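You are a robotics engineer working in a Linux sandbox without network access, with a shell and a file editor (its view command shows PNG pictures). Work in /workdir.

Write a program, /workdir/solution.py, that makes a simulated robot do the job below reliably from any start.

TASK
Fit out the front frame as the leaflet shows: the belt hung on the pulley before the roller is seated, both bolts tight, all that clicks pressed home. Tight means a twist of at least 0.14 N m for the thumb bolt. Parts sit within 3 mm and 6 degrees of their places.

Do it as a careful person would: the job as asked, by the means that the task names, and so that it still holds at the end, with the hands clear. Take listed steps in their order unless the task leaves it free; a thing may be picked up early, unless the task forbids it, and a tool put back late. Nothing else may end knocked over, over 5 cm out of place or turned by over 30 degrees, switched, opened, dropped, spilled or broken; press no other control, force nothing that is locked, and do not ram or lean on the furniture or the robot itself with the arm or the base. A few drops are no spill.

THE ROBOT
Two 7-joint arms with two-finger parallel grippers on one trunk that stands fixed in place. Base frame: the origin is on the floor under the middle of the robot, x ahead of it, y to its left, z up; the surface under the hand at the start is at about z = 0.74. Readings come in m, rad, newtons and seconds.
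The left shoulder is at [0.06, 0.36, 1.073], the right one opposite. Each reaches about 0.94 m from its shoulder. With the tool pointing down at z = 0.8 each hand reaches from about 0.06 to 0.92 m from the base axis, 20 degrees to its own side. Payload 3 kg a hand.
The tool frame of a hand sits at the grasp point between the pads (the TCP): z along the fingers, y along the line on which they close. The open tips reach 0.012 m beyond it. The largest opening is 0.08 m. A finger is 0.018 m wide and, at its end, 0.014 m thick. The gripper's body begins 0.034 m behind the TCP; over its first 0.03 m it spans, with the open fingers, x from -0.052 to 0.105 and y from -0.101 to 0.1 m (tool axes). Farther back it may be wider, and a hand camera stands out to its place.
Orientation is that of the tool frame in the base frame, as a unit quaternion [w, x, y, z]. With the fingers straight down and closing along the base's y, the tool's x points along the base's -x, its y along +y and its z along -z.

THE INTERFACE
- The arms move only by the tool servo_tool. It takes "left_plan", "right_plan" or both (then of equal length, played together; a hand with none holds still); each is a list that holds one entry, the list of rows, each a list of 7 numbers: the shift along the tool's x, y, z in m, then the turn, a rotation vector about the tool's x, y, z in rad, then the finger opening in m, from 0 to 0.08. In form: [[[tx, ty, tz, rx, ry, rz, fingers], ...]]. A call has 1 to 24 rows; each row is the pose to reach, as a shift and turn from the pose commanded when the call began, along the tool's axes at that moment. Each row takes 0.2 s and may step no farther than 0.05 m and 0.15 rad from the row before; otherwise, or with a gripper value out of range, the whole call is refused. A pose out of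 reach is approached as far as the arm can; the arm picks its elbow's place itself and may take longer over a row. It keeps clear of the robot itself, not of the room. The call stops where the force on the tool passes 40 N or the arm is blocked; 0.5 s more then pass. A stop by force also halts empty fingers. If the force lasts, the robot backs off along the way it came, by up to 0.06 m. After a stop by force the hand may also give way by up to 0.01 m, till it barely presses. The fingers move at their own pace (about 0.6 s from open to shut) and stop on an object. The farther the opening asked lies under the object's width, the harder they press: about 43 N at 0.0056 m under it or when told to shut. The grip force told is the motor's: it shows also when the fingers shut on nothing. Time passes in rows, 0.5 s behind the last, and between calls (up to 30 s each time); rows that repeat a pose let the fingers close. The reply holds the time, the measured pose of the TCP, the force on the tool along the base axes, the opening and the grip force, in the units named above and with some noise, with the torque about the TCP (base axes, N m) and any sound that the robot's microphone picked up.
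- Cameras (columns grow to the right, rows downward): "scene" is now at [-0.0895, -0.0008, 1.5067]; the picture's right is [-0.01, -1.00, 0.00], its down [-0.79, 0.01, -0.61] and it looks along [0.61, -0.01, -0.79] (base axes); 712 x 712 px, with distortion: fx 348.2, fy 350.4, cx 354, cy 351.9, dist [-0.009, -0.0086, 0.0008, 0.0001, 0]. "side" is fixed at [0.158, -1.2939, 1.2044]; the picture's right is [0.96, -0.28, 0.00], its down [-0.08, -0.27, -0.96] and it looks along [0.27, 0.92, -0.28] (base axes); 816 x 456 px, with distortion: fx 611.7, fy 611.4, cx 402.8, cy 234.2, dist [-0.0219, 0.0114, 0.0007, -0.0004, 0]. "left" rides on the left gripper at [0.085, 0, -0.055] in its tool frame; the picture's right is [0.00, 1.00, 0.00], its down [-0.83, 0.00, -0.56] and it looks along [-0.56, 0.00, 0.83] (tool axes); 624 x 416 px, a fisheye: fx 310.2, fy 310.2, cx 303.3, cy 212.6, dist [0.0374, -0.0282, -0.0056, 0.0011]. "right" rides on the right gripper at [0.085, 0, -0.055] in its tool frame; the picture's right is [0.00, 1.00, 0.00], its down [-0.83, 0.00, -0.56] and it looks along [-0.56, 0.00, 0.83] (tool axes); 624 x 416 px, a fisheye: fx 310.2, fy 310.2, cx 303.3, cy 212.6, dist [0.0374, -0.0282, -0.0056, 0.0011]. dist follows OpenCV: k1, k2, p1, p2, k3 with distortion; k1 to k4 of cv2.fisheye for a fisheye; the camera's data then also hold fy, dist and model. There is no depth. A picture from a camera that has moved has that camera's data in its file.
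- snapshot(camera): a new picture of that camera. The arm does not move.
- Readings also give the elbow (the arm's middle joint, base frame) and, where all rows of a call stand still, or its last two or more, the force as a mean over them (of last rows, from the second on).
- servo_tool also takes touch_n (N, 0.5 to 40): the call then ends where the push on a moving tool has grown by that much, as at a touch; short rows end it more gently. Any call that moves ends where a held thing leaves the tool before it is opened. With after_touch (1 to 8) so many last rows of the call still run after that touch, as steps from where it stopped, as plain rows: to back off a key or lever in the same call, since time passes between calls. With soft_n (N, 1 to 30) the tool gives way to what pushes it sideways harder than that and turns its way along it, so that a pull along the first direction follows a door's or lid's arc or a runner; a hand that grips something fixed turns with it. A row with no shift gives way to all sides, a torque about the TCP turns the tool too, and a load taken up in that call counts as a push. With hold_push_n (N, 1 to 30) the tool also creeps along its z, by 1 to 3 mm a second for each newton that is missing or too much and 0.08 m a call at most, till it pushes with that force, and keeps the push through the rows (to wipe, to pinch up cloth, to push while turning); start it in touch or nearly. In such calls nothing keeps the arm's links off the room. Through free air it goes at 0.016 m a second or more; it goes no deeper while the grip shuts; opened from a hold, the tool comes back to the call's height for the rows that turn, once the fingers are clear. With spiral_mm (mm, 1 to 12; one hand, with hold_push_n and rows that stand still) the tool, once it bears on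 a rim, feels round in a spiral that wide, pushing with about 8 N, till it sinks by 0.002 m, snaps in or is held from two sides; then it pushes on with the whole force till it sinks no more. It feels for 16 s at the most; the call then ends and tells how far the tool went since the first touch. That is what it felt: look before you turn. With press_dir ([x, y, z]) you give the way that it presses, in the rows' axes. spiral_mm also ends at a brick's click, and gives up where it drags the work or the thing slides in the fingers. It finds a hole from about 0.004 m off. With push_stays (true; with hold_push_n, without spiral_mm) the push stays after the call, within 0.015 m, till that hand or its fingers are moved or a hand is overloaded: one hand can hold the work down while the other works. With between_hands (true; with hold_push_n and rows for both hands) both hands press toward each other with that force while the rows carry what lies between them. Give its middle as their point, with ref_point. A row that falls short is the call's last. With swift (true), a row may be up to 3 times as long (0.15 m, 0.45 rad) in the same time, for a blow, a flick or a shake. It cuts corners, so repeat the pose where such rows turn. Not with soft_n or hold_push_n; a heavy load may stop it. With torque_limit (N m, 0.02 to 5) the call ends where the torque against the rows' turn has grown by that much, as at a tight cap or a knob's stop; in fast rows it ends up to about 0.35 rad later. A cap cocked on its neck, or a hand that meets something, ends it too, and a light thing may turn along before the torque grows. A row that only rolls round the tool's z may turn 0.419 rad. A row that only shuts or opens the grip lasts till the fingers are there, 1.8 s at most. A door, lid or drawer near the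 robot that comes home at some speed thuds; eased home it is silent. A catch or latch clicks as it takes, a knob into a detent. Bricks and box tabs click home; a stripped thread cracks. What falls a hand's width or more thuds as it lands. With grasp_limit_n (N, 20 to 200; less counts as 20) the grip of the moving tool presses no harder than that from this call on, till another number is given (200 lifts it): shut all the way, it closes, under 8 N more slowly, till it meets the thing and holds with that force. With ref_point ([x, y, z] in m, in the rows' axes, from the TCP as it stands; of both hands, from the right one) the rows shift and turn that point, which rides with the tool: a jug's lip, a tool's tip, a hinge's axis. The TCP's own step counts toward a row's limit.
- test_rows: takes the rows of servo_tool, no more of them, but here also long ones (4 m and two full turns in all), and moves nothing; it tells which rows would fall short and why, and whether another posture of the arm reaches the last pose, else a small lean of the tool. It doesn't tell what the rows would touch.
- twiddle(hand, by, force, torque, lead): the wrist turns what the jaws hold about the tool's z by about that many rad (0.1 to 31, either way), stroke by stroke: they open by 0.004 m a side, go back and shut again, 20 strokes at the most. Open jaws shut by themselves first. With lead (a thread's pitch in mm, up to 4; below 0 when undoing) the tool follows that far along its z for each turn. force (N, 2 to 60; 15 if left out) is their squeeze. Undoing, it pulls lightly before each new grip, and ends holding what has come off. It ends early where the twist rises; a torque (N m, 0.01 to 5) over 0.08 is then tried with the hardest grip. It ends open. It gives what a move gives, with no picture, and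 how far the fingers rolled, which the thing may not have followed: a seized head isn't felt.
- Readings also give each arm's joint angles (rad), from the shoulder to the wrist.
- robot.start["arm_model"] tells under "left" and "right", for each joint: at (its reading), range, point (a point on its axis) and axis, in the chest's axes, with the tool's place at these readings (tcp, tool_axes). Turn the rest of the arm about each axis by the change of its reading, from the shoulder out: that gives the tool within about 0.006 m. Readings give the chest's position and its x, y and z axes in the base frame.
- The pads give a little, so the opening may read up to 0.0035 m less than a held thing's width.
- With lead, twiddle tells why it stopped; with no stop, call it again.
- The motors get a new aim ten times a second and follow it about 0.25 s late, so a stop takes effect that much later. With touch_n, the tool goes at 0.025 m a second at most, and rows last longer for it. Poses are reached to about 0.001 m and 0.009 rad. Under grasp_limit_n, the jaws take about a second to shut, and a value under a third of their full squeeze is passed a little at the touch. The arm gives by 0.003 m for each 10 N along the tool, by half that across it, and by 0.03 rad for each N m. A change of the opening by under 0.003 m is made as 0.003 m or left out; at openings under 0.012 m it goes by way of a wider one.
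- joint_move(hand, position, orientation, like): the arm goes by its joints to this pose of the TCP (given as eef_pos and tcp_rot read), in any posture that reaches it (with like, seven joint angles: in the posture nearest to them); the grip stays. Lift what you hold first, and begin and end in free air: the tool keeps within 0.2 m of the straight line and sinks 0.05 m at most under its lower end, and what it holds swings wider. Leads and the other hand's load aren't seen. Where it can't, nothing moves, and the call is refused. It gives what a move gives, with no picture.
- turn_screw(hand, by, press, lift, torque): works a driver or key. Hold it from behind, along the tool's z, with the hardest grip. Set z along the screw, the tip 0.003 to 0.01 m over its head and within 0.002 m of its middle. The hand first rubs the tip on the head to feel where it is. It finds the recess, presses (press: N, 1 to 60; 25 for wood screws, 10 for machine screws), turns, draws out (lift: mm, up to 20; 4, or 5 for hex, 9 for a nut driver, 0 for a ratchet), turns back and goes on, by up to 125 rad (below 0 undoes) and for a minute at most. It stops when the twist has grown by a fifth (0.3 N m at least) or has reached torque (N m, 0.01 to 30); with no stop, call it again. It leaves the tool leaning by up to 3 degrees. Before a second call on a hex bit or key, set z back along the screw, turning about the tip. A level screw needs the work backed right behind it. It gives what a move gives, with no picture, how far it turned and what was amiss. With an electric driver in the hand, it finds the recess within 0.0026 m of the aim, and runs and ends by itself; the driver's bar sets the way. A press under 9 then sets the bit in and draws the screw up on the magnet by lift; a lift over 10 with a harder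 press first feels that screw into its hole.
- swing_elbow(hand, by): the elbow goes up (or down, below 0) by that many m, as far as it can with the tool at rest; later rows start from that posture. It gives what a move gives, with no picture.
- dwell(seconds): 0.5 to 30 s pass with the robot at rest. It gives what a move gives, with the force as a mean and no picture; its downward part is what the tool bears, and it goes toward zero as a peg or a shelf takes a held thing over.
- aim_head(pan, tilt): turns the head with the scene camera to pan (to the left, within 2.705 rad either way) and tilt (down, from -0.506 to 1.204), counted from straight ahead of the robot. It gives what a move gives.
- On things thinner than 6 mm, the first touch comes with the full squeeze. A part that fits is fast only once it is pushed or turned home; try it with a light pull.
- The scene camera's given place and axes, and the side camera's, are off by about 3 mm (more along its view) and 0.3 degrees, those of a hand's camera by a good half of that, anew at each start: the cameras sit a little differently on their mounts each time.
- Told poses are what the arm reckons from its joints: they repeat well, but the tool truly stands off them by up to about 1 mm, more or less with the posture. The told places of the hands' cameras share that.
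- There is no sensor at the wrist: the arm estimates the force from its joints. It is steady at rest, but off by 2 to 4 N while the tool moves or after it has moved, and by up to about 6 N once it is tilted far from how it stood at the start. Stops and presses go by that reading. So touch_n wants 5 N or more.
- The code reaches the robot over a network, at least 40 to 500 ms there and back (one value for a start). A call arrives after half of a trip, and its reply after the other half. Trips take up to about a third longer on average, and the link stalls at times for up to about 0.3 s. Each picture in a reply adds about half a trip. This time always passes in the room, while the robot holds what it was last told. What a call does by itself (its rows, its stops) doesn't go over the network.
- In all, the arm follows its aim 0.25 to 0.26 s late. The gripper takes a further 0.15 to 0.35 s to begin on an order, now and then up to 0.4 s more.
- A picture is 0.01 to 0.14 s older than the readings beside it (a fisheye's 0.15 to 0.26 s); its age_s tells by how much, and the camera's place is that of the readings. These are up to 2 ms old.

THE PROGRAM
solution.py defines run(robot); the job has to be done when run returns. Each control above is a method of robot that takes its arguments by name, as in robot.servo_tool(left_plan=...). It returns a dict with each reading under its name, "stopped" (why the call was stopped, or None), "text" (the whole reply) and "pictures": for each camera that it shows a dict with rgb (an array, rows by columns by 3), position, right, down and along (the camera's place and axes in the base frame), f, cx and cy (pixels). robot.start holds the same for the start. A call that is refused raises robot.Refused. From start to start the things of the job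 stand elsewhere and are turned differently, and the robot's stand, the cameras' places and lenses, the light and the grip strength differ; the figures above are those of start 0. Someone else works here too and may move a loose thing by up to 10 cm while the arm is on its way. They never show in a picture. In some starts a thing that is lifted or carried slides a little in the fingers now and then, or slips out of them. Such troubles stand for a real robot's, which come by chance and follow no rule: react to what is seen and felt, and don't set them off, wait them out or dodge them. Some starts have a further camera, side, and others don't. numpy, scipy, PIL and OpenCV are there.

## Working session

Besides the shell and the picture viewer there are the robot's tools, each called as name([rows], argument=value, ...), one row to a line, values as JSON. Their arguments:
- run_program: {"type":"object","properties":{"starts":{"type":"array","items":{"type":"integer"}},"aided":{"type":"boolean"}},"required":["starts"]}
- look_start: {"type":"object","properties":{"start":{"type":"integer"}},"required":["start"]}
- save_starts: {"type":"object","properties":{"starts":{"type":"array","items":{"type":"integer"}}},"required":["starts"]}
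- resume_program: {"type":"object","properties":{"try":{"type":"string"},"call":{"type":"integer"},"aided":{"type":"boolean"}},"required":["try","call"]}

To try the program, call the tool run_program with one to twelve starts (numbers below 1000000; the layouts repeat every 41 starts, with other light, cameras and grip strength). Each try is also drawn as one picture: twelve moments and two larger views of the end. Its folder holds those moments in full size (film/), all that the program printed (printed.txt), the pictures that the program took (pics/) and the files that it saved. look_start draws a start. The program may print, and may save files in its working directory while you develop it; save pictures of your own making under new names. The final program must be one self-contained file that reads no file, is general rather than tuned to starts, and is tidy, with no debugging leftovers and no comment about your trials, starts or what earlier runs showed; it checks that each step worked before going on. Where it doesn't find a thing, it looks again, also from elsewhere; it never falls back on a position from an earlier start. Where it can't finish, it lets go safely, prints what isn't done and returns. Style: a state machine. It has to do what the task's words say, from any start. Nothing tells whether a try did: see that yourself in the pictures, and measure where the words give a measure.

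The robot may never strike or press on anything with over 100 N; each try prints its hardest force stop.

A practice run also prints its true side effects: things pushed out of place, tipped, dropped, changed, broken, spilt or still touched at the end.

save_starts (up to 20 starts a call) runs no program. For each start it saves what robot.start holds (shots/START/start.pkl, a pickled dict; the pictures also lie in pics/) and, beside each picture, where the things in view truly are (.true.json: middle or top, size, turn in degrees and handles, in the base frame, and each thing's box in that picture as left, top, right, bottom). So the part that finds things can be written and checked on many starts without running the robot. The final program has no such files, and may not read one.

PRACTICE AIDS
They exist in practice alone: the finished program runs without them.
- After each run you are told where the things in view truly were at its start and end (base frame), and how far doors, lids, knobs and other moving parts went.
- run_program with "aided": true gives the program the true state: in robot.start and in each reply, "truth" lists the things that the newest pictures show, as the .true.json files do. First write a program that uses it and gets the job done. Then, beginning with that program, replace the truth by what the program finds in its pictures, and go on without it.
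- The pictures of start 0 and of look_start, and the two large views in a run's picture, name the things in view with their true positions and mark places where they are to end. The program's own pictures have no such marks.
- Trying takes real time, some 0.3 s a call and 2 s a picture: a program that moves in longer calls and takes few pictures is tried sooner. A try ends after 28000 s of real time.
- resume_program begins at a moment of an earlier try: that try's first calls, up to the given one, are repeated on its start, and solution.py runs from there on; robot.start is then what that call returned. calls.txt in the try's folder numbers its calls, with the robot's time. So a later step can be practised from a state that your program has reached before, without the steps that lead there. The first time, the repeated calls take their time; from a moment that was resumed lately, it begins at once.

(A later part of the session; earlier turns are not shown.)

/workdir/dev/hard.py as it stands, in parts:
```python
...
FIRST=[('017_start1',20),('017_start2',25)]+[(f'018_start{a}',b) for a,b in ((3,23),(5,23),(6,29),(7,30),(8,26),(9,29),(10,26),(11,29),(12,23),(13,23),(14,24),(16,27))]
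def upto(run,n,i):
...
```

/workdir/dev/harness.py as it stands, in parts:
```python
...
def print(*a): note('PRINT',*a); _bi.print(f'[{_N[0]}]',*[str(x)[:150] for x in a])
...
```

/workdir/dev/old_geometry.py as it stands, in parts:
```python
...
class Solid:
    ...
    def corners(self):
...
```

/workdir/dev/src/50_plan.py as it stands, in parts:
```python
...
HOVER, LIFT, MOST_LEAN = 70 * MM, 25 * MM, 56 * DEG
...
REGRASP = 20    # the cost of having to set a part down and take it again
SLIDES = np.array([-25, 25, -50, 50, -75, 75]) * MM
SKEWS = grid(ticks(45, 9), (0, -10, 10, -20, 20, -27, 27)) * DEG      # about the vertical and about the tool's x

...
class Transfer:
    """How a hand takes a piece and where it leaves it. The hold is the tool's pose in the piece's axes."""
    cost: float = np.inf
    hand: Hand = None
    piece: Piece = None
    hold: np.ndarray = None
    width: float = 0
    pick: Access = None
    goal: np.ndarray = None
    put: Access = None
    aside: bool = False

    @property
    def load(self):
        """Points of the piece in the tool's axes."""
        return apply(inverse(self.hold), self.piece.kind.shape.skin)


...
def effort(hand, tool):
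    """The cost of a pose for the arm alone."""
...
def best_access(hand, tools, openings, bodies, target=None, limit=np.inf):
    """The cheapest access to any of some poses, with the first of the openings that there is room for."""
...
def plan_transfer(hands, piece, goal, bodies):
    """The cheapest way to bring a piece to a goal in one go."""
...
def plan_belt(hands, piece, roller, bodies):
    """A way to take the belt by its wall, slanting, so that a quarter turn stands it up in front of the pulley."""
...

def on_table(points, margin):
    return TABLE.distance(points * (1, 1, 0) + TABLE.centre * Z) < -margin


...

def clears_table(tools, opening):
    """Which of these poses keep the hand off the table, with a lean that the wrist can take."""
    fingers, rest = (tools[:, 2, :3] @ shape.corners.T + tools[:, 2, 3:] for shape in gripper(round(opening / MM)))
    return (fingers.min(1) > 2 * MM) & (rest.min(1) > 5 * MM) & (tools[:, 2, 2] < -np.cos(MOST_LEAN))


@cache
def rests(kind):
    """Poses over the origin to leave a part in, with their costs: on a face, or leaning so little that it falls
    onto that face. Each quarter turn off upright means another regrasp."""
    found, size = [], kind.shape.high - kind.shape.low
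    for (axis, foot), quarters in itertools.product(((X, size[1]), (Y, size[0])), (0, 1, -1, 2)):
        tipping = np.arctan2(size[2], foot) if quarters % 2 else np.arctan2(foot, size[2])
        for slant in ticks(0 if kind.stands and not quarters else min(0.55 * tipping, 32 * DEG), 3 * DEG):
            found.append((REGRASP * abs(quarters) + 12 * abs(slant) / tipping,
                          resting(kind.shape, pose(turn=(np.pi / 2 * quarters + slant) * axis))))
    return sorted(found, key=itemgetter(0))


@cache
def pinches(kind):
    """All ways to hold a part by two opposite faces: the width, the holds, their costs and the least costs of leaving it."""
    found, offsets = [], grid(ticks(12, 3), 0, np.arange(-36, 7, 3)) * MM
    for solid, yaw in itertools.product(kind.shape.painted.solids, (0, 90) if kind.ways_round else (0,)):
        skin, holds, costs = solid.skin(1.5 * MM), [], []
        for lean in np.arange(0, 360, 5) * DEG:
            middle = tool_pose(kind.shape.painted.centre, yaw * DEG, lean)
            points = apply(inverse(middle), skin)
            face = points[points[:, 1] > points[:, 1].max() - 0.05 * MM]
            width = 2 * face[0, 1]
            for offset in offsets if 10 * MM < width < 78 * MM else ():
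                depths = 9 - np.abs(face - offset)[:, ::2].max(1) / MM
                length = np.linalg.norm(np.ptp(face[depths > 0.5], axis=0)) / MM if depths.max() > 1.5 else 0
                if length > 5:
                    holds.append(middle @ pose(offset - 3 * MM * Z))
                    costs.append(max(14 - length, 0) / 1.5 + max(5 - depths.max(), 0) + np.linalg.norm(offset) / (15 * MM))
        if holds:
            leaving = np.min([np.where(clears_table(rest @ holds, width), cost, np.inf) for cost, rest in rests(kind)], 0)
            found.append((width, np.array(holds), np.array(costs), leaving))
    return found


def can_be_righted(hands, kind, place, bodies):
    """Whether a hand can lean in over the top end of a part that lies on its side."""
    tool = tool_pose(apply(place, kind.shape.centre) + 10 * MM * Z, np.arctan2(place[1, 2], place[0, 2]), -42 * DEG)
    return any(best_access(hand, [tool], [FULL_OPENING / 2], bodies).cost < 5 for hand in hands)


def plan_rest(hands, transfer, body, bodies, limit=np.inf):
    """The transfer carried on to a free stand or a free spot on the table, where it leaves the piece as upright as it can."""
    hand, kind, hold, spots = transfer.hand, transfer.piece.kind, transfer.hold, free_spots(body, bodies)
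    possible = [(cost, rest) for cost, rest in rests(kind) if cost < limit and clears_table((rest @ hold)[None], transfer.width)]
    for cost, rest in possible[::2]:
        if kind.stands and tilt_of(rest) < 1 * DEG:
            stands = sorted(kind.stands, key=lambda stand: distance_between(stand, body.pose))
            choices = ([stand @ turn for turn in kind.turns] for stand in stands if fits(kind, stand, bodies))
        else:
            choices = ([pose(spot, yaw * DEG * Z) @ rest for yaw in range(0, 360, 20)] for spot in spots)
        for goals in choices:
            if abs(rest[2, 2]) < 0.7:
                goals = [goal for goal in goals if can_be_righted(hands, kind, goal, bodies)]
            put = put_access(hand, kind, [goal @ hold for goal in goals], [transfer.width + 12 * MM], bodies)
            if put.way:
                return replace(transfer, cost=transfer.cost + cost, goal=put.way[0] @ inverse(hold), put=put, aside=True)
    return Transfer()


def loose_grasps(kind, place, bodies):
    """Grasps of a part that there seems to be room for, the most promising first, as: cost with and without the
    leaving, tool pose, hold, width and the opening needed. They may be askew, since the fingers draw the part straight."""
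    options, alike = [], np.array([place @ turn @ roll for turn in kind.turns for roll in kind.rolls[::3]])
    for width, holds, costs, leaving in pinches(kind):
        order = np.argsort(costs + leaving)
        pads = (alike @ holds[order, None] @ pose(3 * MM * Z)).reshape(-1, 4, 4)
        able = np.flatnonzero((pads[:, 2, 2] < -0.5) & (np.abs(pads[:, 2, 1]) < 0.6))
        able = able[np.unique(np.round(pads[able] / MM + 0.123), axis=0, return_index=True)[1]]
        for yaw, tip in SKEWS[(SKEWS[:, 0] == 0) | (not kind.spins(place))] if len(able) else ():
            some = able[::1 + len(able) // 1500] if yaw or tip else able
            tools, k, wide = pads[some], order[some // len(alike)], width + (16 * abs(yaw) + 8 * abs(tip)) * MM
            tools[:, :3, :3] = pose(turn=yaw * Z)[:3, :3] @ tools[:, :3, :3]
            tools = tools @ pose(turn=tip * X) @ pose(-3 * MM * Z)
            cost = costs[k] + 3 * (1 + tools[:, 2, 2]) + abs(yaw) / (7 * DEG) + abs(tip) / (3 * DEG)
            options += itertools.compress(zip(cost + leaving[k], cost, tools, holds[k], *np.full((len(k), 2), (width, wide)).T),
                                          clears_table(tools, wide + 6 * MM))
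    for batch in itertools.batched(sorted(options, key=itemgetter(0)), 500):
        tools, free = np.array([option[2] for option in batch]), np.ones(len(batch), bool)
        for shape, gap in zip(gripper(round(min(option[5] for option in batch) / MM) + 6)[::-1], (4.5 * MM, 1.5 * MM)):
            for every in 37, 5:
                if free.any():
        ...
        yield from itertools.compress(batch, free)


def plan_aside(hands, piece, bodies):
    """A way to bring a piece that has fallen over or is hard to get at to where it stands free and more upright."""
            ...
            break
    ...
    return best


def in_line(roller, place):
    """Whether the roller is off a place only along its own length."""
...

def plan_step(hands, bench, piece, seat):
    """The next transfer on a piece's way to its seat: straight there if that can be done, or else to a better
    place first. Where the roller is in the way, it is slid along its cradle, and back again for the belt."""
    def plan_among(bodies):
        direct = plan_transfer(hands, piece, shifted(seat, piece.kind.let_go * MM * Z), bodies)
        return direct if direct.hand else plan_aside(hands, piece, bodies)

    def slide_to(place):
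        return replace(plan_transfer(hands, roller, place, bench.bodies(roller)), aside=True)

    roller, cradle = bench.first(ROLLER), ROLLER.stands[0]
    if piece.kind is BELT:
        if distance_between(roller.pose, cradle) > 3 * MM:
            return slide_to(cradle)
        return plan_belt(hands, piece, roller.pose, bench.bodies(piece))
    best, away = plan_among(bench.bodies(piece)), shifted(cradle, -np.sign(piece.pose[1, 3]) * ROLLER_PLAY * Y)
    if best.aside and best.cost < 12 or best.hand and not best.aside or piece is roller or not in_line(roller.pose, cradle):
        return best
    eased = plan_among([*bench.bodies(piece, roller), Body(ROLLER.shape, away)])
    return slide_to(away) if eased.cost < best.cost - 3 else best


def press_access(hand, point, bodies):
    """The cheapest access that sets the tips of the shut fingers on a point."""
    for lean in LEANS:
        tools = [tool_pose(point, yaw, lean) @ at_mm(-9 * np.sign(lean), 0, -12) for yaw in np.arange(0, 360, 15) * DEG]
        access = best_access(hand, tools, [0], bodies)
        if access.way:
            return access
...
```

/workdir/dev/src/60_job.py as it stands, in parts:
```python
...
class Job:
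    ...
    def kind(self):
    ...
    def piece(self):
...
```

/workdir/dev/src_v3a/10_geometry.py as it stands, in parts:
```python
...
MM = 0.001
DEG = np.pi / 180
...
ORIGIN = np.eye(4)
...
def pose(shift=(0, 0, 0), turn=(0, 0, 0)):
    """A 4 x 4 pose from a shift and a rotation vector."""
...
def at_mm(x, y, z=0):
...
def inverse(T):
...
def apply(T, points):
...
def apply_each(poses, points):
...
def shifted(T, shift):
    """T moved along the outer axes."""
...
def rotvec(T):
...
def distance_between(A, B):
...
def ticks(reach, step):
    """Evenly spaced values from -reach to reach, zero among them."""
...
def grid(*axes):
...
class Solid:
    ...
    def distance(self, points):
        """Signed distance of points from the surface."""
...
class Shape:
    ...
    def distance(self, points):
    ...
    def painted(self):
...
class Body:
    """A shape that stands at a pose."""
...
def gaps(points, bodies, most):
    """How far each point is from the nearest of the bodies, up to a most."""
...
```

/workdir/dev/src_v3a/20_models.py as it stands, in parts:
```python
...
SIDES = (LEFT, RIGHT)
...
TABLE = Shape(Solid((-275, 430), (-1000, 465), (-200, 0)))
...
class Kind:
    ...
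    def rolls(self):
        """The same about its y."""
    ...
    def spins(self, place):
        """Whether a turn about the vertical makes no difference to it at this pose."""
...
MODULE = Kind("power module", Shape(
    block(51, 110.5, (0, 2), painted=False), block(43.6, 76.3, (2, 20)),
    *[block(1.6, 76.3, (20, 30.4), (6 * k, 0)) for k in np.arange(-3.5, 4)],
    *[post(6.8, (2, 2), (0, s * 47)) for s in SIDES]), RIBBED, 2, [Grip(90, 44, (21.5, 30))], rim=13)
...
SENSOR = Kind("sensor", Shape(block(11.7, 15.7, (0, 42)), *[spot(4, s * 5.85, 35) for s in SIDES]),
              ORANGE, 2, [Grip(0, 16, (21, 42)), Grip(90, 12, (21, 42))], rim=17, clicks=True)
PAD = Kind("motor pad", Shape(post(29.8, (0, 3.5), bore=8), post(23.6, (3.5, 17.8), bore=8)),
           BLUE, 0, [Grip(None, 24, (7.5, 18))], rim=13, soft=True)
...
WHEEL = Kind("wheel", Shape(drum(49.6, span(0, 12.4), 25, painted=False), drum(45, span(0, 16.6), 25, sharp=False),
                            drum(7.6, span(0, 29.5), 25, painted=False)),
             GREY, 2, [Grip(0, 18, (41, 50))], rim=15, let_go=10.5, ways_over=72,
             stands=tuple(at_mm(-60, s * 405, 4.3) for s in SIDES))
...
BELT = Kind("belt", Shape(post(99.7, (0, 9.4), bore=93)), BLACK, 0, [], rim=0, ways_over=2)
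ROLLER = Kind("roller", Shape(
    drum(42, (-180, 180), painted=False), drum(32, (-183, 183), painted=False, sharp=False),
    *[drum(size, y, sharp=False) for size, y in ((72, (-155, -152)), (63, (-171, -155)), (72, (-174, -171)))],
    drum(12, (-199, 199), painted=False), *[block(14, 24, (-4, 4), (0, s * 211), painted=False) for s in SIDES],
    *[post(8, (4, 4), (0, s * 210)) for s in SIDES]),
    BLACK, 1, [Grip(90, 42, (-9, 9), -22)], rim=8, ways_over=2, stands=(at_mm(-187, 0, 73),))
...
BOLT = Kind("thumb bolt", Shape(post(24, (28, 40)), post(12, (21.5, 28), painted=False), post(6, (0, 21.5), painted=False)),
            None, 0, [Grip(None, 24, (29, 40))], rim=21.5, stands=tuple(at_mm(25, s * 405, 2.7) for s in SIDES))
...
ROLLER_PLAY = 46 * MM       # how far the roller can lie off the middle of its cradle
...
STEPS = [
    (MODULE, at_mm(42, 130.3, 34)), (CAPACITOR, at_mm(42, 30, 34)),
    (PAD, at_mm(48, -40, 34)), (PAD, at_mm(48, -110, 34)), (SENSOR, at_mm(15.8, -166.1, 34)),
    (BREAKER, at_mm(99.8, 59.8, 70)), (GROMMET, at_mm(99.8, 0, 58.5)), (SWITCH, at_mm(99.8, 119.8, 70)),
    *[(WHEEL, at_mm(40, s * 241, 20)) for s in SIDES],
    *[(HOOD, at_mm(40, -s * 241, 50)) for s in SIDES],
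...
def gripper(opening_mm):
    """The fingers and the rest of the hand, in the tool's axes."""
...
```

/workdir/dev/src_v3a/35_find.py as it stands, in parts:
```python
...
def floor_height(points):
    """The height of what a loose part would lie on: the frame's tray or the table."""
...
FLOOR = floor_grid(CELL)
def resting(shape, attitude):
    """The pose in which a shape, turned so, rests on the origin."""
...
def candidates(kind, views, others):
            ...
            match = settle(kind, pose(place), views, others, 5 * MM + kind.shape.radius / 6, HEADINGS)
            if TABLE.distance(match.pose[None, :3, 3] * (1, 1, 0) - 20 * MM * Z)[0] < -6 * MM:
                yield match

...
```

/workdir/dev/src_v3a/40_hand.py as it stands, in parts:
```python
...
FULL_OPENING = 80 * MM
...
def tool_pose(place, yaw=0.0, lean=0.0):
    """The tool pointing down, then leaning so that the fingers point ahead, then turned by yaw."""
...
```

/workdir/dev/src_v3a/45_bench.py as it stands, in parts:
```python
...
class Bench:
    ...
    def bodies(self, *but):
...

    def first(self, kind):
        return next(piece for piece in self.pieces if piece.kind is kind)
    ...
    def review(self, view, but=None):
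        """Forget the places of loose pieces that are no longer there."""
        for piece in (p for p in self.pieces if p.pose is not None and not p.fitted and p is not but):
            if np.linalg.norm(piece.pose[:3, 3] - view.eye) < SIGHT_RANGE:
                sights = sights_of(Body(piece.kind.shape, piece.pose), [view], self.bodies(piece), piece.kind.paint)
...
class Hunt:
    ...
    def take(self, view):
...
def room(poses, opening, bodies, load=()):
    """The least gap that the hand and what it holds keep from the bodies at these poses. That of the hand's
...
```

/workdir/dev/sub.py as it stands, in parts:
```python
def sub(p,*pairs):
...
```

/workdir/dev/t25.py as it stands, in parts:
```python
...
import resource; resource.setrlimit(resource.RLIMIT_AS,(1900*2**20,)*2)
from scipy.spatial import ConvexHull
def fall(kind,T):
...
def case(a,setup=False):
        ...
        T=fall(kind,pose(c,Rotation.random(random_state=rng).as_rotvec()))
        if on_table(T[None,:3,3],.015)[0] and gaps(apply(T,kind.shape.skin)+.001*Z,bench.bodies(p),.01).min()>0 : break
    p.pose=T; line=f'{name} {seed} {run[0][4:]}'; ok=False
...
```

View /tmp/o.png

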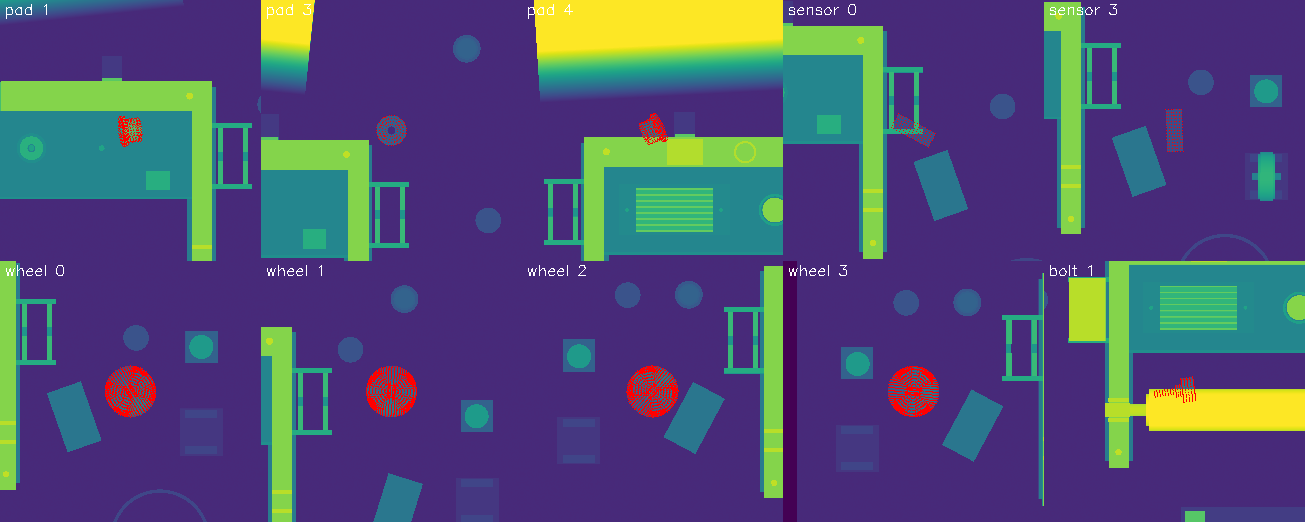

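```bash
cd /workdir/dev; export OMP_NUM_THREADS=1; cat > a.py <<'EOF'
s=open('src/50_plan.py').read()
def swap(s,a,b,new): i=s.index(a); j=s.index(b,i+5); return s[:i]+new+s[j:]
s=swap(s,'def clears_table(','@cache\ndef rests(','''def hand_points(tools, openings, pick):
    """Points picked from the fingers and from the rest of the hand, at some poses with an opening each."""
    fingers, rest = map(pick, gripper(0))
    outward = np.sign(fingers[:, 1:2]) * tools[:, None, :3, 1] * np.reshape(openings, (-1, 1, 1)) / 2
    return apply_each(tools, fingers) + outward, apply_each(tools, rest)


def clears_table(tools, openings):
    """Which of these poses keep the hand off the table, with a lean that the wrist can take."""
    fingers, rest = ((tools[:, 2, :3] @ shape.corners.T).min(1) + tools[:, 2, 3] for shape in gripper(0))
    return (fingers - np.abs(tools[:, 2, 1]) * openings / 2 > 2 * MM) & (rest > 5 * MM) & (tools[:, 2, 2] < -np.cos(MOST_LEAN))


'''.split('\n\n\n',1)[1])
s=swap(s,'@cache\ndef pinches(','def can_be_righted(','''def pad_contact(points, depths):
    """Where a pad that comes down y meets some points, which lie so deep inside its outline in mm, and the cost
    of that contact: the shorter and the nearer to the pad's edge, the higher."""
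    level = points[:, 1].max()
    face = (points[:, 1] > level - 0.05 * MM) & (depths > 0.5)
    if not face.any() or depths[face].max() < 1.5:
        return level, np.inf
    length = np.linalg.norm(np.ptp(points[face], axis=0)) / MM
    return level, max(14 - length, 0) / 1.5 + 1.5 * max(5 - depths[face].max(), 0)


@cache
def pinches(kind):
    """All ways to hold a part by two opposite faces: the holds, widths, costs and least costs of leaving it."""
    skin = np.concatenate([solid.skin(max(1.5 * MM, kind.shape.radius / 25)) for solid in kind.shape.massive])
    found = []
    for facing, lean in itertools.product((0 * Z, 90 * DEG * X, 90 * DEG * Z)[:2 + kind.ways_round], range(0, 360, 5)):
        middle = pose(kind.shape.painted.centre, facing) @ tool_pose(0 * Z, 0, lean * DEG)
        points = apply(inverse(middle), skin)
        for x in ticks(15, 3):
            strip = points[np.abs(points[:, 0] / MM - x) < 11]
            for z in range(-36, 7, 3):
                depths = 9 - np.abs(strip[:, ::2] / MM - (x, z)).max(1)
                near = depths > -2
                if near.any():
                    (high, one), (low, other) = (pad_contact(side * strip[near], depths[near]) for side in SIDES)
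                    hold, cost = middle @ pose((x * MM, (high - low) / 2, (z - 3) * MM)), max(one, other)
                    found += [(hold, high + low, cost + np.hypot(x, z) / 15)] if cost < 12 and 10 * MM < high + low < 77 * MM else []
    holds, widths, costs = map(np.array, zip(*found))
    leaving = np.min([np.where(clears_table(rest @ holds, widths), cost, np.inf) for cost, rest in rests(kind)], 0)
    order = np.argsort(costs + leaving)[:np.isfinite(leaving).sum()]
    return holds[order], widths[order], costs[order], leaving[order]


''')
s=swap(s,'def loose_grasps(','def plan_aside(','''def seems_free(tools, openings, bodies):
    """A quick check of many poses, each with its opening: at which the hand seems to keep off the bodies."""
    free = np.ones(len(tools), bool)
    for every, (shape, gap, travel) in itertools.product((37, 5), zip(gripper(0), (1.5 * MM, 4.5 * MM), (0.5, 0))):
        if free.any():
            points = shape.skin[::every]
            outward = travel * np.sign(points[:, 1:2]) * tools[free, None, :3, 1] * openings[free, None, None]
            free[free] = gaps(apply_each(tools[free], points) + outward, bodies, 5 * MM).min(1) > gap
    return free


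def loose_grasps(kind, place, bodies):
    """Grasps of a part that there seems to be room for, the most promising first, as: cost with and without the
    leaving, tool pose, hold, width and the opening needed. They may be askew, since the fingers draw the part straight."""
    holds, widths, costs, leaving = pinches(kind)
    options, alike = [], np.array([place @ turn @ roll for turn in kind.turns for roll in kind.rolls[::3]])
    rises = np.einsum("aj,hjk->hak", alike[:, 2, :3], holds[:, :3, :3])
    which, way = np.nonzero((rises[..., 2] < -0.5) & (np.abs(rises[..., 1]) < 0.6))
    pads = alike[way] @ holds[which] @ pose(3 * MM * Z)
    distinct = np.unique(np.round(pads / MM + 0.123), axis=0, return_index=True)[1]
    for yaw, tip in SKEWS[(SKEWS[:, 0] == 0) | (not kind.spins(place))]:
        some = distinct[::1 + len(distinct) // 2500] if yaw or tip else distinct
        tools, k = pads[some], which[some]
        tools[:, :3, :3] = pose(turn=yaw * Z)[:3, :3] @ tools[:, :3, :3]
        tools, wide = tools @ pose(turn=tip * X) @ pose(-3 * MM * Z), widths[k] + (16 * abs(yaw) + 8 * abs(tip)) * MM
        cost = costs[k] + 3 * (1 + tools[:, 2, 2]) + abs(yaw) / (7 * DEG) + abs(tip) / (3 * DEG)
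        options.append([column[clears_table(tools, wide + 6 * MM)] for column in (cost, tools, k, wide)])
    cost, tools, k, wide = map(np.concatenate, zip(*options))
    for batch in np.array_split(np.argsort(cost + leaving[k]), 1 + len(k) // 500):
        for i in batch[seems_free(tools[batch], np.minimum(wide[batch] + 6 * MM, FULL_OPENING), bodies)]:
            yield cost[i] + leaving[k[i]], cost[i], tools[i], holds[k[i]], widths[k[i]], wide[i]


''')
open('src/50_plan.py','w').write(s)
EOF
python a.py; cat > /tmp/a.py <<'EOF'
from lib import *
for k in (MODULE,PAD,WHEEL,BOLT,SENSOR):
    t=time.time(); h,w,c,l=pinches(k); print(k.name,Counter(np.round(w/MM).astype(int).tolist()),(l<20).sum(),f'{time.time()-t:.1f}s')
EOF
cp /tmp/a.py a.py; python a.py;  time V=1 timeout 500 python t25.py pad,sensor,wheel,bolt 0 5
```

```text
power module Counter({30: 11202, 44: 5235, 76: 4787, 51: 3547}) 7004 11.9s
motor pad Counter({18: 5092, 30: 1394, 24: 600}) 573 3.9s
wheel Counter({50: 5944, 17: 4965, 30: 2478, 29: 546}) 2941 12.2s
thumb bolt Counter({24: 2342, 40: 1328, 12: 659}) 710 3.2s
sensor Counter({12: 7600, 16: 6740, 42: 1780}) 4824 5.3s
ok pad 0 start13 | [145,291,13] t102 a12 18>55 s30 5s | [201,381,9] t0 D1
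ok pad 2 start13 | [91,-299,13] t102 a12 27>54 s21 5s | [327,-411,9] t0 D7
ok pad 1 start8 | [66,-139,48] t102 a23 13>5 s90 5s | [291,381,13] t102 a10 27>54 s21 2s | [291,381,9] t0 D0
XX pad 4 start12 | [121,152,13] t102 NONE 4s
ok pad 3 start13 | [124,-243,9] t180 a35 45>30 s105 12s | [129,-393,13] t102 a15 37>32 s33 3s | [219,-465,9] t0 D1
XX sensor 0 start13 | [10,-250,6] t90 NONE 6s
ok sensor 3 start13 | [-14,-313,6] t90 a23 20>20 s93 3s | [219,-465,6] t90 a10 45>39 s6 1s | [219,-465,21] t0 D1
ok sensor 4 start12 | [-3,-306,8] t90 a10 30>54 s6 1s | [273,-465,21] t0 D0
ok sensor 1 start8 | [-165,-282,8] t90 a18 45>39 s6 9s | [291,381,21] t0 D1
ok sensor 2 start13 | [-16,-393,8] t90 a17 25>56 s9 2s | [327,-465,21] t0 a7 50>50 s0 9s | [327,-465,21] t0 D10
ok wheel 0 start13 | [-20,-334,15] t71 a12 17>55 s0 13s | [-60,-405,29] t0 D0
ok wheel 1 start8 | [50,-319,15] t71 a6 25>50 s0 1s | [-60,-405,29] t0 D0
ok wheel 4 start12 | [66,-300,25] t1 D1
ok bolt 0 start13 | [-8,318,12] t90 a23 21>20 s90 5s | [-195,327,12] t90 a8 50>40 s0 1s | [25,-405,23] t0 D0
XX bolt 1 start8 | [-42,154,12] t90 NONE 1s
ok bolt 2 start13 | [0,-443,12] t90 a27 7>5 s90 2s | [219,-465,12] t90 a13 48>40 s0 1s | [25,-405,23] t0 D0
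ok wheel 2 start13 | [-11,331,15] t71 a11 30>55 s0 13s | [-60,405,29] t0 D0
ok bolt 3 start13 | [32,-377,12] t90 a27 14>35 s90 1s | [-195,-321,12] t90 a9 50>40 s0 1s | [25,-405,23] t0 D0
ok bolt 4 start12 | [51,327,9] t72 a7 42>30 s0 1s | [25,405,23] t0 D0
ok wheel 3 start13 | [-3,349,15] t71 a4 21>55 s0 1s | [-60,405,29] t0 D0
3 of 20 failed
real	0m58.888s
user	1m53.234s
sys	0m0.495s
```

```bash
cd /workdir/dev; export OMP_NUM_THREADS=1; cat > a.py <<'EOF'
s=open('src/50_plan.py').read()
def swap(s,a,b,new): i=s.index(a); j=s.index(b,i+5); return s[:i]+new+s[j:]
s=swap(s,'def on_table(','def clears_table(','''def off_edge(points):
    """How far points are inside the table's edge."""
    return (TABLE.high - TABLE.centre - np.abs(points - TABLE.centre))[..., :2].min(-1)


def free_spots(hand, body, bodies):
    """Some places on the table with room for a part and for a hand around it, the more open and nearer ones first."""
    spots, things = FLOOR[::3, 8:-8:3].reshape(-1, 3), [b for b in bodies if b.shape is not TABLE]
    low, high = (gaps(spots * (1, 1, 0) + height * MM * Z, things, 0.13) for height in (10, 70))
    merits = low + high + np.minimum(off_edge(spots), 0.12) - 0.12 * np.linalg.norm(spots - body.centre, axis=1)
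    roomy, chosen = np.min([low, high, off_edge(spots) - 30 * MM], 0) > body.shape.radius + 20 * MM, []
    for spot in spots[roomy][np.argsort(-merits[roomy])]:
        if not spot[2] and all(np.linalg.norm(spot - other) > 50 * MM for other in chosen) and effort(hand, tool_pose(spot)) < 2:
            chosen.append(spot)
    return chosen[:10]


''')
s=swap(s,'def plan_step(','def press_access(','''def plan_step(hands, bench, piece, seat):
    """The next transfer on a piece's way to its seat: straight there if that can be done, or else to a better place
    first. What is in the way is moved: a loose part aside, the roller along its cradle and back again for the belt."""
    def plan_among(bodies):
        direct = plan_transfer(hands, piece, shifted(seat, piece.kind.let_go * MM * Z), bodies)
        return direct if direct.hand else plan_aside(hands, piece, bodies)

    def slide_to(place):
        return replace(plan_transfer(hands, roller, place, bench.bodies(roller)), aside=True)

    roller, cradle = bench.first(ROLLER), ROLLER.stands[0]
    if piece.kind is BELT and distance_between(roller.pose, cradle) > 3 * MM:
        return slide_to(cradle)
    if piece.kind is BELT:
        return plan_belt(hands, piece, roller.pose, bench.bodies(piece))
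    best, away = plan_among(bench.bodies(piece)), shifted(cradle, -np.sign(piece.pose[1, 3]) * ROLLER_PLAY * Y)
    if best.cost < 12 or best.hand and not best.aside or piece is roller:
        return best
    if in_line(roller.pose, cradle) and plan_among([*bench.bodies(piece, roller), Body(ROLLER.shape, away)]).cost < best.cost - 3:
        return slide_to(away)
    for other in bench.loose if not best.hand else ():
        if other is not piece and other.kind not in (BELT, ROLLER) and distance_between(other.pose, piece.pose) < 0.1:
            if plan_among(bench.bodies(piece, other)).hand:
                best = min(best, plan_aside(hands, other, bench.bodies(other)), key=attrgetter("cost"))
    return best


''')
s=s.replace("transfer.hold, free_spots(body, bodies)\n","transfer.hold, free_spots(transfer.hand, body, bodies)\n")
open('src/50_plan.py','w').write(s)
from sub import sub
sub('src/45_bench.py',("    def first(self, kind):","""    @property
    def loose(self):
        return [piece for piece in self.pieces if piece.pose is not None and not piece.fitted]

    def first(self, kind):"""),
("""        for piece in (p for p in self.pieces if p.pose is not None and not p.fitted and p is not but):
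            if np.linalg""","""        for piece in self.loose:
            if piece is not but and np.linalg"""))
sub('src/35_find.py',("            if TABLE.distance(match.pose[None, :3, 3] * (1, 1, 0) - 20 * MM * Z)[0] < -6 * MM:","            if off_edge(match.pose[:3, 3]) > 6 * MM:"))
sub('t25.py',("on_table(T[None,:3,3],.015)[0]","off_edge(T[:3,3])>.015"))
EOF
python a.py;  time timeout 570 python t25.py module,capacitor,pad,sensor,breaker,grommet,switch,wheel,hood,bolt,bumper,cushion 10 8
```

```text
XX module 10 start12 | [-161,338,15] t180 a24 35>55 s90 13s | [-158,321,15] t180 R0 0>0 s0 3s | [-158,321,15] t180 a22 40>50 s90 1s | [-158,321,15] t180 a24 40>50 s90 7s | [-158,321,15] t180 a24 40>50 s90 7s | [-158,321,15] t180 a24 40>50 s90 7s
XX module 14 start3 | [-194,345,15] t180 a23 35>55 s90 14s | [184,-399,15] t180 a24 35>55 s90 6s | [166,-399,15] t180 a25 35>55 s90 11s | [166,-399,15] t180 a25 35>55 s90 11s | [166,-399,15] t180 a25 35>55 s90 11s | [166,-399,15] t180 a25 35>55 s90 11s
XX module 17 start12 | [-170,298,15] t180 a32 35>55 s90 12s | [-158,321,15] t180 R0 0>0 s0 3s | [-158,321,15] t180 a22 40>50 s90 1s | [-158,321,15] t180 a24 40>50 s90 6s | [-158,321,15] t180 a24 40>50 s90 7s | [-158,321,15] t180 a24 40>50 s90 7s
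XX pad 13 start14 | [92,-30,9] t180 NONE 3s
XX sensor 11 start2 | [-33,-153,10] t90 NONE 1s
ok breaker 10 start12 | [-86,-87,8] t90 R0 0>0 s0 10s | [-86,-87,8] t90 a25 18>5 s90 5s | [273,393,8] t90 a9 25>50 s15 2s | [273,393,12] t0 D0
XX breaker 12 start10 | [122,70,8] t90 NONE 3s
XX breaker 13 start14 | [99,41,8] t90 NONE 4s
XX breaker 17 start12 | [-92,-148,8] t90 NONE 3s
XX grommet 16 start9 | [-11,154,11] t180 NONE 2s
ok grommet 10 start12 | [-123,190,14] t90 R0 0>0 s0 18s | [-123,190,14] t90 a31 10>10 s90 12s | [273,375,14] t90 a2 35>55 s0 1s | [273,375,11] t0 D2
XX grommet 12 start10 | [91,36,14] t90 NONE 3s
XX switch 11 start2 | [-32,171,9] t90 NONE 2s
XX grommet 13 start14 | [94,43,11] t180 NONE 2s
XX switch 12 start10 | [121,154,9] t90 NONE 2s
ok switch 17 start12 | [-218,202,9] t90 R0 0>0 s0 7s | [-218,202,9] t90 a22 45>45 s90 3s | [-195,339,9] t90 a6 30>54 s6 1s | [-195,339,10] t0 D1
XX bolt 13 start14 | [-29,245,20] t180 NONE 0s
ok bolt 14 start3 | [72,273,20] t180 a34 50>25 s105 2s | [129,357,12] t90 a22 5>0 s90 1s | [327,357,12] t90 a23 31>55 s0 1s | [25,405,23] t0 D0
14 of 96 failed
real	6m47.220s
user	13m8.742s
sys	0m0.719s
```

```bash
cd /workdir/dev; export OMP_NUM_THREADS=1; cat > a.py <<'EOF'
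s=open('src/50_plan.py').read()
def swap(s,a,b,new): i=s.index(a); j=s.index(b,i+5); return s[:i]+new+s[j:]
s=swap(s,'@cache\ndef rests(','def pad_contact(','''@cache
def rests(kind):
    """Poses over the origin to leave a part in, with their costs: on a face, or leaning so little that it falls
    onto that face. Each quarter turn off upright means another regrasp."""
    found, angles = [], np.arange(-360, 361, 3) * DEG
    for axis in X, Y:
        poses = [resting(kind.shape, pose(turn=angle * axis)) for angle in angles]
        heights = apply_each(poses, kind.shape.painted.centre[None])[:, 0, 2]
        peaks, faces = (argrelextrema(heights, compare, order=3)[0] for compare in (np.greater_equal, np.less))
        for face in faces[np.abs(angles[faces]) < 181 * DEG]:
            quarters = round(abs(angles[face]) / (90 * DEG))
            for brink in peaks[peaks < face].max(), peaks[peaks > face].min():
                steps = abs(brink - face)
                found += [(REGRASP * quarters + 12 * k / steps, poses[face + k * np.sign(brink - face)])
                          for k in range(brink < face, 1 if kind.stands and not quarters else 1 + min(round(0.55 * steps), 11))]
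    return sorted(found, key=itemgetter(0))


''')
s=s.replace("SKEWS = grid(ticks(45, 9), (0, -10, 10, -20, 20, -27, 27)) * DEG      # about the vertical and about the tool's x",
"""# How a hand may be off a loose part: turned about the vertical and about its own x, and shifted along its y.
SKEWS = np.r_[grid(ticks(45, 9), (0, -10, 10, -20, 20, -27, 27), 0),
              grid(ticks(45, 15), ticks(20, 10), (-28, -20, -10, 10, 20, 28))] * (DEG, DEG, MM)""")
s=swap(s,'    for yaw, tip in SKEWS','    cost, tools, k, wide = map','''    for yaw, tip, off in SKEWS[(SKEWS[:, 0] == 0) | (not kind.spins(place))]:
        some = distinct[::1 + len(distinct) // 1200] if yaw or tip or off else distinct
        tools, k = pads[some], which[some]
        tools[:, :3, :3] = pose(turn=yaw * Z)[:3, :3] @ tools[:, :3, :3]
        tools, wide = tools @ pose(off * Y, tip * X) @ pose(-3 * MM * Z), widths[k] + np.abs([yaw, tip, off]) @ (16 * MM, 8 * MM, 2)
        cost = costs[k] + 3 * (1 + tools[:, 2, 2]) + np.abs([yaw / (7 * DEG), tip / (3 * DEG), off / (3 * MM)]).sum()
        able = clears_table(tools, wide + 6 * MM) & (wide < FULL_OPENING - 3 * MM)
        options.append([column[able] for column in (cost, tools, k, wide)])
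''')
s=s.replace("They may be askew, since the fingers draw the part straight.","They may be askew, since the fingers draw the part in.")
open('src/50_plan.py','w').write(s)
from sub import sub
sub('src/10_geometry.py',("from scipy.spatial","from scipy.signal import argrelextrema\nfrom scipy.spatial"))
EOF
python a.py; cat > a.py <<'EOF'
from lib import *
for k in {k:0 for k,_ in STEPS}:
    D={}
    for c,T in rests(k):
        r=rotvec(T)/DEG; ax=int(abs(r[1])>abs(r[0])); D.setdefault((ax,int(c//20),int(np.sign(r[ax])) if c//20==1 else 0),[]).append(round(r[ax]) if c<40 else round(r[ax])%360)
    print(k.name,{'xy'[a]+str(q):(min(v),max(v)) for (a,q,s),v in D.items() if s>=0})
EOF
python a.py
cat > t26.py <<'EOF'
"""retrievability map: t26.py KIND"""
from t25 import *
def can(hands,p,bodies):
    body=Body(p.kind.shape,p.pose); tries=Counter()
    for promise,cost,tool,hold,width,wide in loose_grasps(p.kind,p.pose,bodies):
        key=tuple(np.round(5*tool[:3,1:3]).flat)
        if tries[key]<3 and room([hold],width+5*MM,[Body(body.shape,ORIGIN)])>1.7*MM:
            tries[key]+=1
            op=[w for w in np.minimum(wide+np.array([12,6])*MM,FULL_OPENING) if room([tool],w,[body])>1*MM]
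            for h in hands:
                a=best_access(h,[tool],op,bodies,body)
                if a.way: return cost+a.cost
    return 99
name=sys.argv[1]; i=[i for i,(k,_) in enumerate(STEPS) if k.name.split()[-1]==name][0]
job,p,goal=upto(*FIRST[3],i)
for q in job.bench.loose:
    if q is not p and q.kind is not ROLLER: q.pose=None
def row(x):
    rng=np.random.default_rng(abs(x)); out=''
    for y in range(280,-281,-20):
        B=job.bench.bodies(p); c=np.array([x,y,0])*MM
        for _ in range(6):
            p.pose=pose(c+floor_height(c)*Z,rng.random()*7*Z)@resting(p.kind.shape,pose(turn=np.pi/2*X))
            if gaps(apply(p.pose,p.kind.shape.skin)+.001*Z,B,.01).min()>0: break
        else: out+='  .'; continue
        r=can(job.hands,p,B); R=job.bench.first(ROLLER)
        if r==99 and x<-40 and not R.fitted: r=can(job.hands,p,[*job.bench.bodies(p,R),Body(ROLLER.shape,at_mm(-187,-46*np.sign(y),73))])
        out+=' XX' if r==99 else f'{r:3.0f}'
    return f'{x:4d}'+out
from multiprocessing import Pool
print('    '+''.join(f'{abs(y)//10:3d}' for y in range(280,-281,-20)))
for l in Pool(2).imap(row,range(170,-171,-20)): print(l,flush=True)
EOF
time timeout 560 python t26.py breaker
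```

```text
     28 26 24 22 20 18 16 14 12 10  8  6  4  2  0  2  4  6  8 10 12 14 16 18 20 22 24 26 28Traceback (most recent call last):
  File "/workdir/dev/a.py", line 4, in <module>
    for c,T in rests(k):
               ~~~~~^^^
  File "/workdir/dev/src/50_plan.py", line 184, in rests
    for k in range(brink < face, 1 if kind.stands and not quarters else 1 + min(round(0.55 * steps), 11))]
             ~~~~~^^^^^^^^^^^^^^^^^^^^^^^^^^^^^^^^^^^^^^^^^^^^^^^^^^^^^^^^^^^^^^^^^^^^^^^^^^^^^^^^^^^^^^^
TypeError: 'numpy.bool' object cannot be interpreted as an integer
multiprocessing.pool.RemoteTraceback: 
"""
Traceback (most recent call last):
  File "/workdir/dev/t26.py", line 26, in row
    r=can(job.hands,p,B); R=job.bench.first(ROLLER)
  File "/workdir/dev/t26.py", line 5, in can
    for promise,cost,tool,hold,width,wide in loose_grasps(p.kind,p.pose,bodies):
                                             ~~~~~~~~~~~~^^^^^^^^^^^^^^^^^^^^^^
  File "/workdir/dev/src/50_plan.py", line 261, in loose_grasps
    holds, widths, costs, leaving = pinches(kind)
                                    ~~~~~~~^^^^^^
  File "/workdir/dev/src/50_plan.py", line 217, in pinches
    leaving = np.min([np.where(clears_table(rest @ holds, widths), cost, np.inf) for cost, rest in rests(kind)], 0)
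                                                                                                   ~~~~~^^^^^^
  File "/workdir/dev/src/50_plan.py", line 184, in rests
    for k in range(brink < face, 1 if kind.stands and not quarters else 1 + min(round(0.55 * steps), 11))]
             ~~~~~^^^^^^^^^^^^^^^^^^^^^^^^^^^^^^^^^^^^^^^^^^^^^^^^^^^^^^^^^^^^^^^^^^^^^^^^^^^^^^^^^^^^^^^
TypeError: 'numpy.bool' object cannot be interpreted as an integer
"""

The above exception was the direct cause of the following exception:

Traceback (most recent call last):
  File "/workdir/dev/t26.py", line 32, in <module>
    for l in Pool(2).imap(row,range(170,-171,-20)): print(l,flush=True)
             ~~~~~~~~~~~~^^^^^^^^^^^^^^^^^^^^^^^^^
TypeError: 'numpy.bool' object cannot be interpreted as an integer

real	0m3.265s
user	0m5.286s
sys	0m0.132s
```

```bash
cd /workdir/dev; export OMP_NUM_THREADS=1; sed -i 's/for k in range(brink < face, 1 if/for k in range(1 if/' src/50_plan.py; python a.py && time timeout 560 python t26.py breaker 2>&1 | tail -20
```

```text
power module {'x0': (-33, 33), 'y0': (-30, 30), 'y1': (75, 111), 'x2': (147, 213), 'y2': (150, 210)}
capacitor {'x0': (-18, 18), 'y0': (-18, 18), 'x1': (60, 120), 'y1': (60, 120), 'x2': (162, 198), 'y2': (162, 198)}
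motor pad {'x0': (-33, 33), 'y0': (-33, 33), 'x1': (78, 114), 'y1': (78, 114), 'x2': (150, 210), 'y2': (150, 210)}
sensor {'x0': (-12, 12), 'y0': (-9, 9), 'x1': (57, 123), 'y1': (57, 123), 'x2': (168, 192), 'y2': (171, 189)}
breaker {'x0': (-18, 18), 'y0': (-18, 18), 'x1': (60, 123), 'y1': (60, 123), 'x2': (168, 192), 'y2': (168, 192)}
cord grommet {'x0': (-27, 27), 'y0': (-33, 33), 'x1': (69, 111), 'y1': (72, 108), 'x2': (153, 207), 'y2': (147, 213)}
switch {'x0': (-30, 30), 'y0': (-24, 24), 'x1': (69, 105), 'y1': (63, 120), 'x2': (147, 213), 'y2': (159, 201)}
wheel {'x0': (0, 0), 'y0': (-30, 30), 'x1': (57, 123), 'y1': (57, 123), 'x2': (171, 189), 'y2': (147, 213)}
hood {'x0': (-27, 27), 'y0': (-33, 33), 'x1': (69, 111), 'y1': (78, 102), 'x2': (153, 207), 'y2': (147, 213)}
belt {'x0': (-33, 33), 'y0': (-33, 33), 'x1': (87, 93), 'y1': (87, 93), 'x2': (147, 213), 'y2': (147, 213)}
roller {'x0': (0, 33), 'y0': (-30, 30), 'y1': (51, 129), 'x2': (117, 213), 'y2': (141, 219)}
thumb bolt {'x0': (0, 0), 'x1': (57, 105), 'y1': (57, 105), 'x2': (147, 213), 'y2': (147, 213)}
bumper {'x0': (-30, 30), 'y0': (-30, 30), 'x1': (69, 102), 'y1': (69, 102), 'x2': (147, 213), 'y2': (147, 213)}
cushion {'x0': (-33, 33), 'y0': (-33, 33), 'x1': (72, 108), 'y1': (72, 108), 'x2': (147, 213), 'y2': (147, 213)}
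     28 26 24 22 20 18 16 14 12 10  8  6  4  2  0  2  4  6  8 10 12 14 16 18 20 22 24 26 28
 170 22 24  8  9 19 XX XX XX 30 XX XX XX XX XX XX XX XX XX XX XX XX XX  .  .  .  . 15  9  7
 150  2  5  9 15  6 13 22 15 XX 19 11 24  9 20 26 10 14 16 XX 24 31 23 13 17 25 18 19 13  8
 130  3  6  7 22 13 12 XX 18  .  . 16 16 XX 16 17 27 XX 25 30 29  .  . 28 XX 22 24  7  5 12
 110  7 19 14  .  . XX XX XX  . XX XX XX XX XX XX XX XX XX XX XX  . XX XX XX  .  . 21  9  5
  90  4 13 36  .  . XX XX XX XX XX XX XX XX XX XX XX XX XX XX XX XX XX XX XX  .  . 25 11 19
  70  5 16 30  .  .  .  .  .  .  .  . 21 18  7 14 12 16 33 14  9 26 17 23 17  .  . 20 12  6
  50 13 16 XX  .  .  .  .  .  .  .  . 12  .  . 19  .  . 32  7  .  . 11  7 27  .  . XX 22 13
  30  5 16 38  .  .  .  .  .  .  .  . 18  .  . 16 17  . 13 19  6  5  5  .  .  .  . XX 30  8
  10  2 19 38  .  . 25 21  .  . 23  4  7 14 11 17 12 12  8 13 22  8 19  .  .  .  . XX 17  4
 -10  5 12 35  .  . XX XX XX XX 15  9 12 15 15 14 15 12 23 14 19 31 XX XX XX  .  . XX 15  5
 -30  5 12 20  .  . XX XX XX 41 10  9 13 10  7  3  7  4  6  2 11 17 XX XX XX  .  . 32 15 13
 -50  9 12 20  .  . XX XX 26 19 10  4  6  3  4  2  1  4  7  6 11 17 25 23 XX  .  . 16  7 10
 -70 13  5 26  .  . XX 32 22 17  6  5  4  4  1  1  6  1  2  2 10 28 33 23 XX  .  . 11 11  8
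 -90 14  7 19  .  . 36 15 32 17 12  7  5  7  7  5  3  2  5  4 10 26 14 17 XX  .  . 15 19  9
-110  2 12 12  .  . XX 31 19 18  6 11  6  5  9 22  4 10 10  4 14 24 25 XX XX  .  . 16 13  5
-130 13 11 28 35 25 35 39 XX 27 32  5 14  6 11 19  5  5 22 14 17 25 34 XX XX 24 31 12 11  9
-150  3  3 11 31 28 XX 33  .  .  .  .  .  .  .  .  8  .  7  . 14 XX XX XX 25 19 19 10 19 14
-170  4  1 12 12 34 12 XX  .  .  .  .  .  .  .  .  .  .  .  .  . XX XX 17 16 21 27 13 17 13
real	1m52.567s
user	3m28.639s
sys	0m0.286s
```

```bash
cd /workdir/dev; for r in 020_start5 020_start18; do ./br.sh $r 0 99999 330 | grep -E "grommet|switch" | head -14; echo; done
```

```text
1100: > cord grommet try 1 | right cost 0.62 [-187,45,73] hold [0,-22,3,0,0,90] open 54.00 way 2 aside seen [0,0.1,0,0,0,0] 1.60 1.00; seen [0,0.3,0,0,0,0] 1.74 1.00;
1112: > cord grommet try 2 | right cost 4.19 [-145.1,229.8,-0.1] hold [0,18.1,23.2,-31.3,31.3,86] open 49.10 way 2 aside seen [0.1,0,0,0,0,0.2] 1.81 1.00; held 1.84 [0.1,-0.1,-0.1] 2.11 [-1.7,2.1,-0.4] 2.13 [2.6,-1.9,-13.4];
1121: PRINT cord grommet,lower: the arm fell short held 1.75 [0.6,0.1,-0.6] 2.12 [-2.3,2.9,-0.1] 2.12 [-2.3,2.9,-0.1]; high -3.53;
1139: examined cord grommet [-171. 328. 11.] tilt 0.02 1.68 1.00
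1142: > cord grommet try 4 | right cost 2.45 [-171.4,328.2,-0.3] hold [0,0,16,0,0,90] open 49.00 way 2  seen [0.1,0.1,0,0,0,0.1] 1.28 1.00; held 1.31 [1.4,0.2,-0.5] 2.06 [-2.5,4.3,0.1] 2.06 [-2.5,4.3,0.1]; high 10.13;
1153: PRINT cord grommet,lower: it does not sink into its seat held 1.47 [0.7,0.2,0.6] 1.44 [0.9,0.1,0.4] 1.46 [1.2,1.8,-9.7]; high -1.34;
1170: examined cord grommet [-74. -10. 11.] tilt 0.01 1.55 1.00
1172: > cord grommet try 6 | left cost 3.05 [-74.1,-10.4,-0.3] hold [0,0,16,0,0,90] open 49.00 way 2  seen [0.3,-0.6,-0.1,0,0,0] 1.42 1.00; held 0.41 [-1.2,-0.3,-0.3] 1.32 [-5,1.2,0.8] 1.32 [-5,1.2,0.8]; high 10.36; high 9.96; high 9.86; top 9.49; top 8.89;
1191: PRINT cord grommet: not home
1201: examined cord grommet [99. 2. 75.] tilt 35.21 1.81 1.00
1204: > cord grommet try 7 | right cost 2.98 [99.3,-3.9,65.8] hold [0,-0.5,17.4,7.9,-7.9,89.8] open 49.00 way 2  seen [0.3,0,-0.1,0,-0.1,-0.1] 1.72 1.00; held 1.51 [-0.4,0.2,-0.9] 1.83 [-2.1,2.2,0.2] 1.83 [-2.1,2.2,0.2]; high 10.59;
1214: PRINT cord grommet,lower: it does not sink into its seat held 1.42 [0,-0.1,0.7] 1.43 [0,0,0.7] 1.43 [0,0,0.7]; high -0.60;
1231: examined cord grommet [-75. -9. 11.] tilt 0.00 1.54 1.00
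1233: > cord grommet try 9 | left cost 3.22 [-74.9,-9.4,-0.4] hold [0,0,16,0,0,90] open 49.00 way 2  seen [0.5,-0.6,-0.1,0,0,-0.1] 1.36 1.00; held 0.73 [-1.3,-0.2,-0.2] 1.35 [-5.3,1.8,-0.3] 1.35 [-5.3,1.8,-0.3]; high 9.56;

1790: > cord grommet try 1 | left cost 9.18 [-212.2,199.9,-0.1] hold [0,19.9,19.9,-39,39,83.7] open 51.61 way 4 aside seen [-0.1,-0.3,0,0,0,-0.1] 1.77 0.97; held 0.18 [0,0,0] 0.98 [3,5,-0.1] 0.98 [3,5,-0.1]; high -1.02;
1815: examined cord grommet [-195. 377. 10.] tilt 0.02 1.63 1.00
1816: > cord grommet try 2 | left cost 5.36 [-195.4,376.9,-0.6] hold [2.2,0,28.2,0,48,0] open 30.00 way 2  seen [0.2,-0.8,0,0,0,-0.1] 1.81 1.00; held 2.03 [-0.5,-0.5,-0.3] 2.07 [0.1,-1.1,0.1] 2.16 [-0.3,0.8,-9.9]; high -1.19; high -1.19; top -0.17; top -0.37;
1834: > switch try 1 | left cost 8.08 [-151.4,278,0.1] hold [-10.5,0,18.3,0,-25,0] open 44.73 way 2 aside seen [0.7,-1,-0.1,0,0,-0.9] 1.66 1.00; held 0.63 [-0.5,-0.1,-0.5] 1.30 [-6.4,0,0.2] 1.40 [-6.3,-0.9,14.9]; high -0.06;
1856: examined switch [-195. 399. 10.] tilt 0.02 1.52 1.00
1857: > switch try 2 | left cost 1.89 [-194.9,398.9,-0.1] hold [-0.5,0,22.4,0,-10,0] open 40.00 way 2  seen [0.1,0,0,0,0,0.2] 1.43 1.00; held 1.26 [0.1,0.1,-0.4] 1.37 [-2,1.9,0.3] 1.37 [-2,1.9,0.3]; high 6.78; high 1.88; high 0.58;
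```

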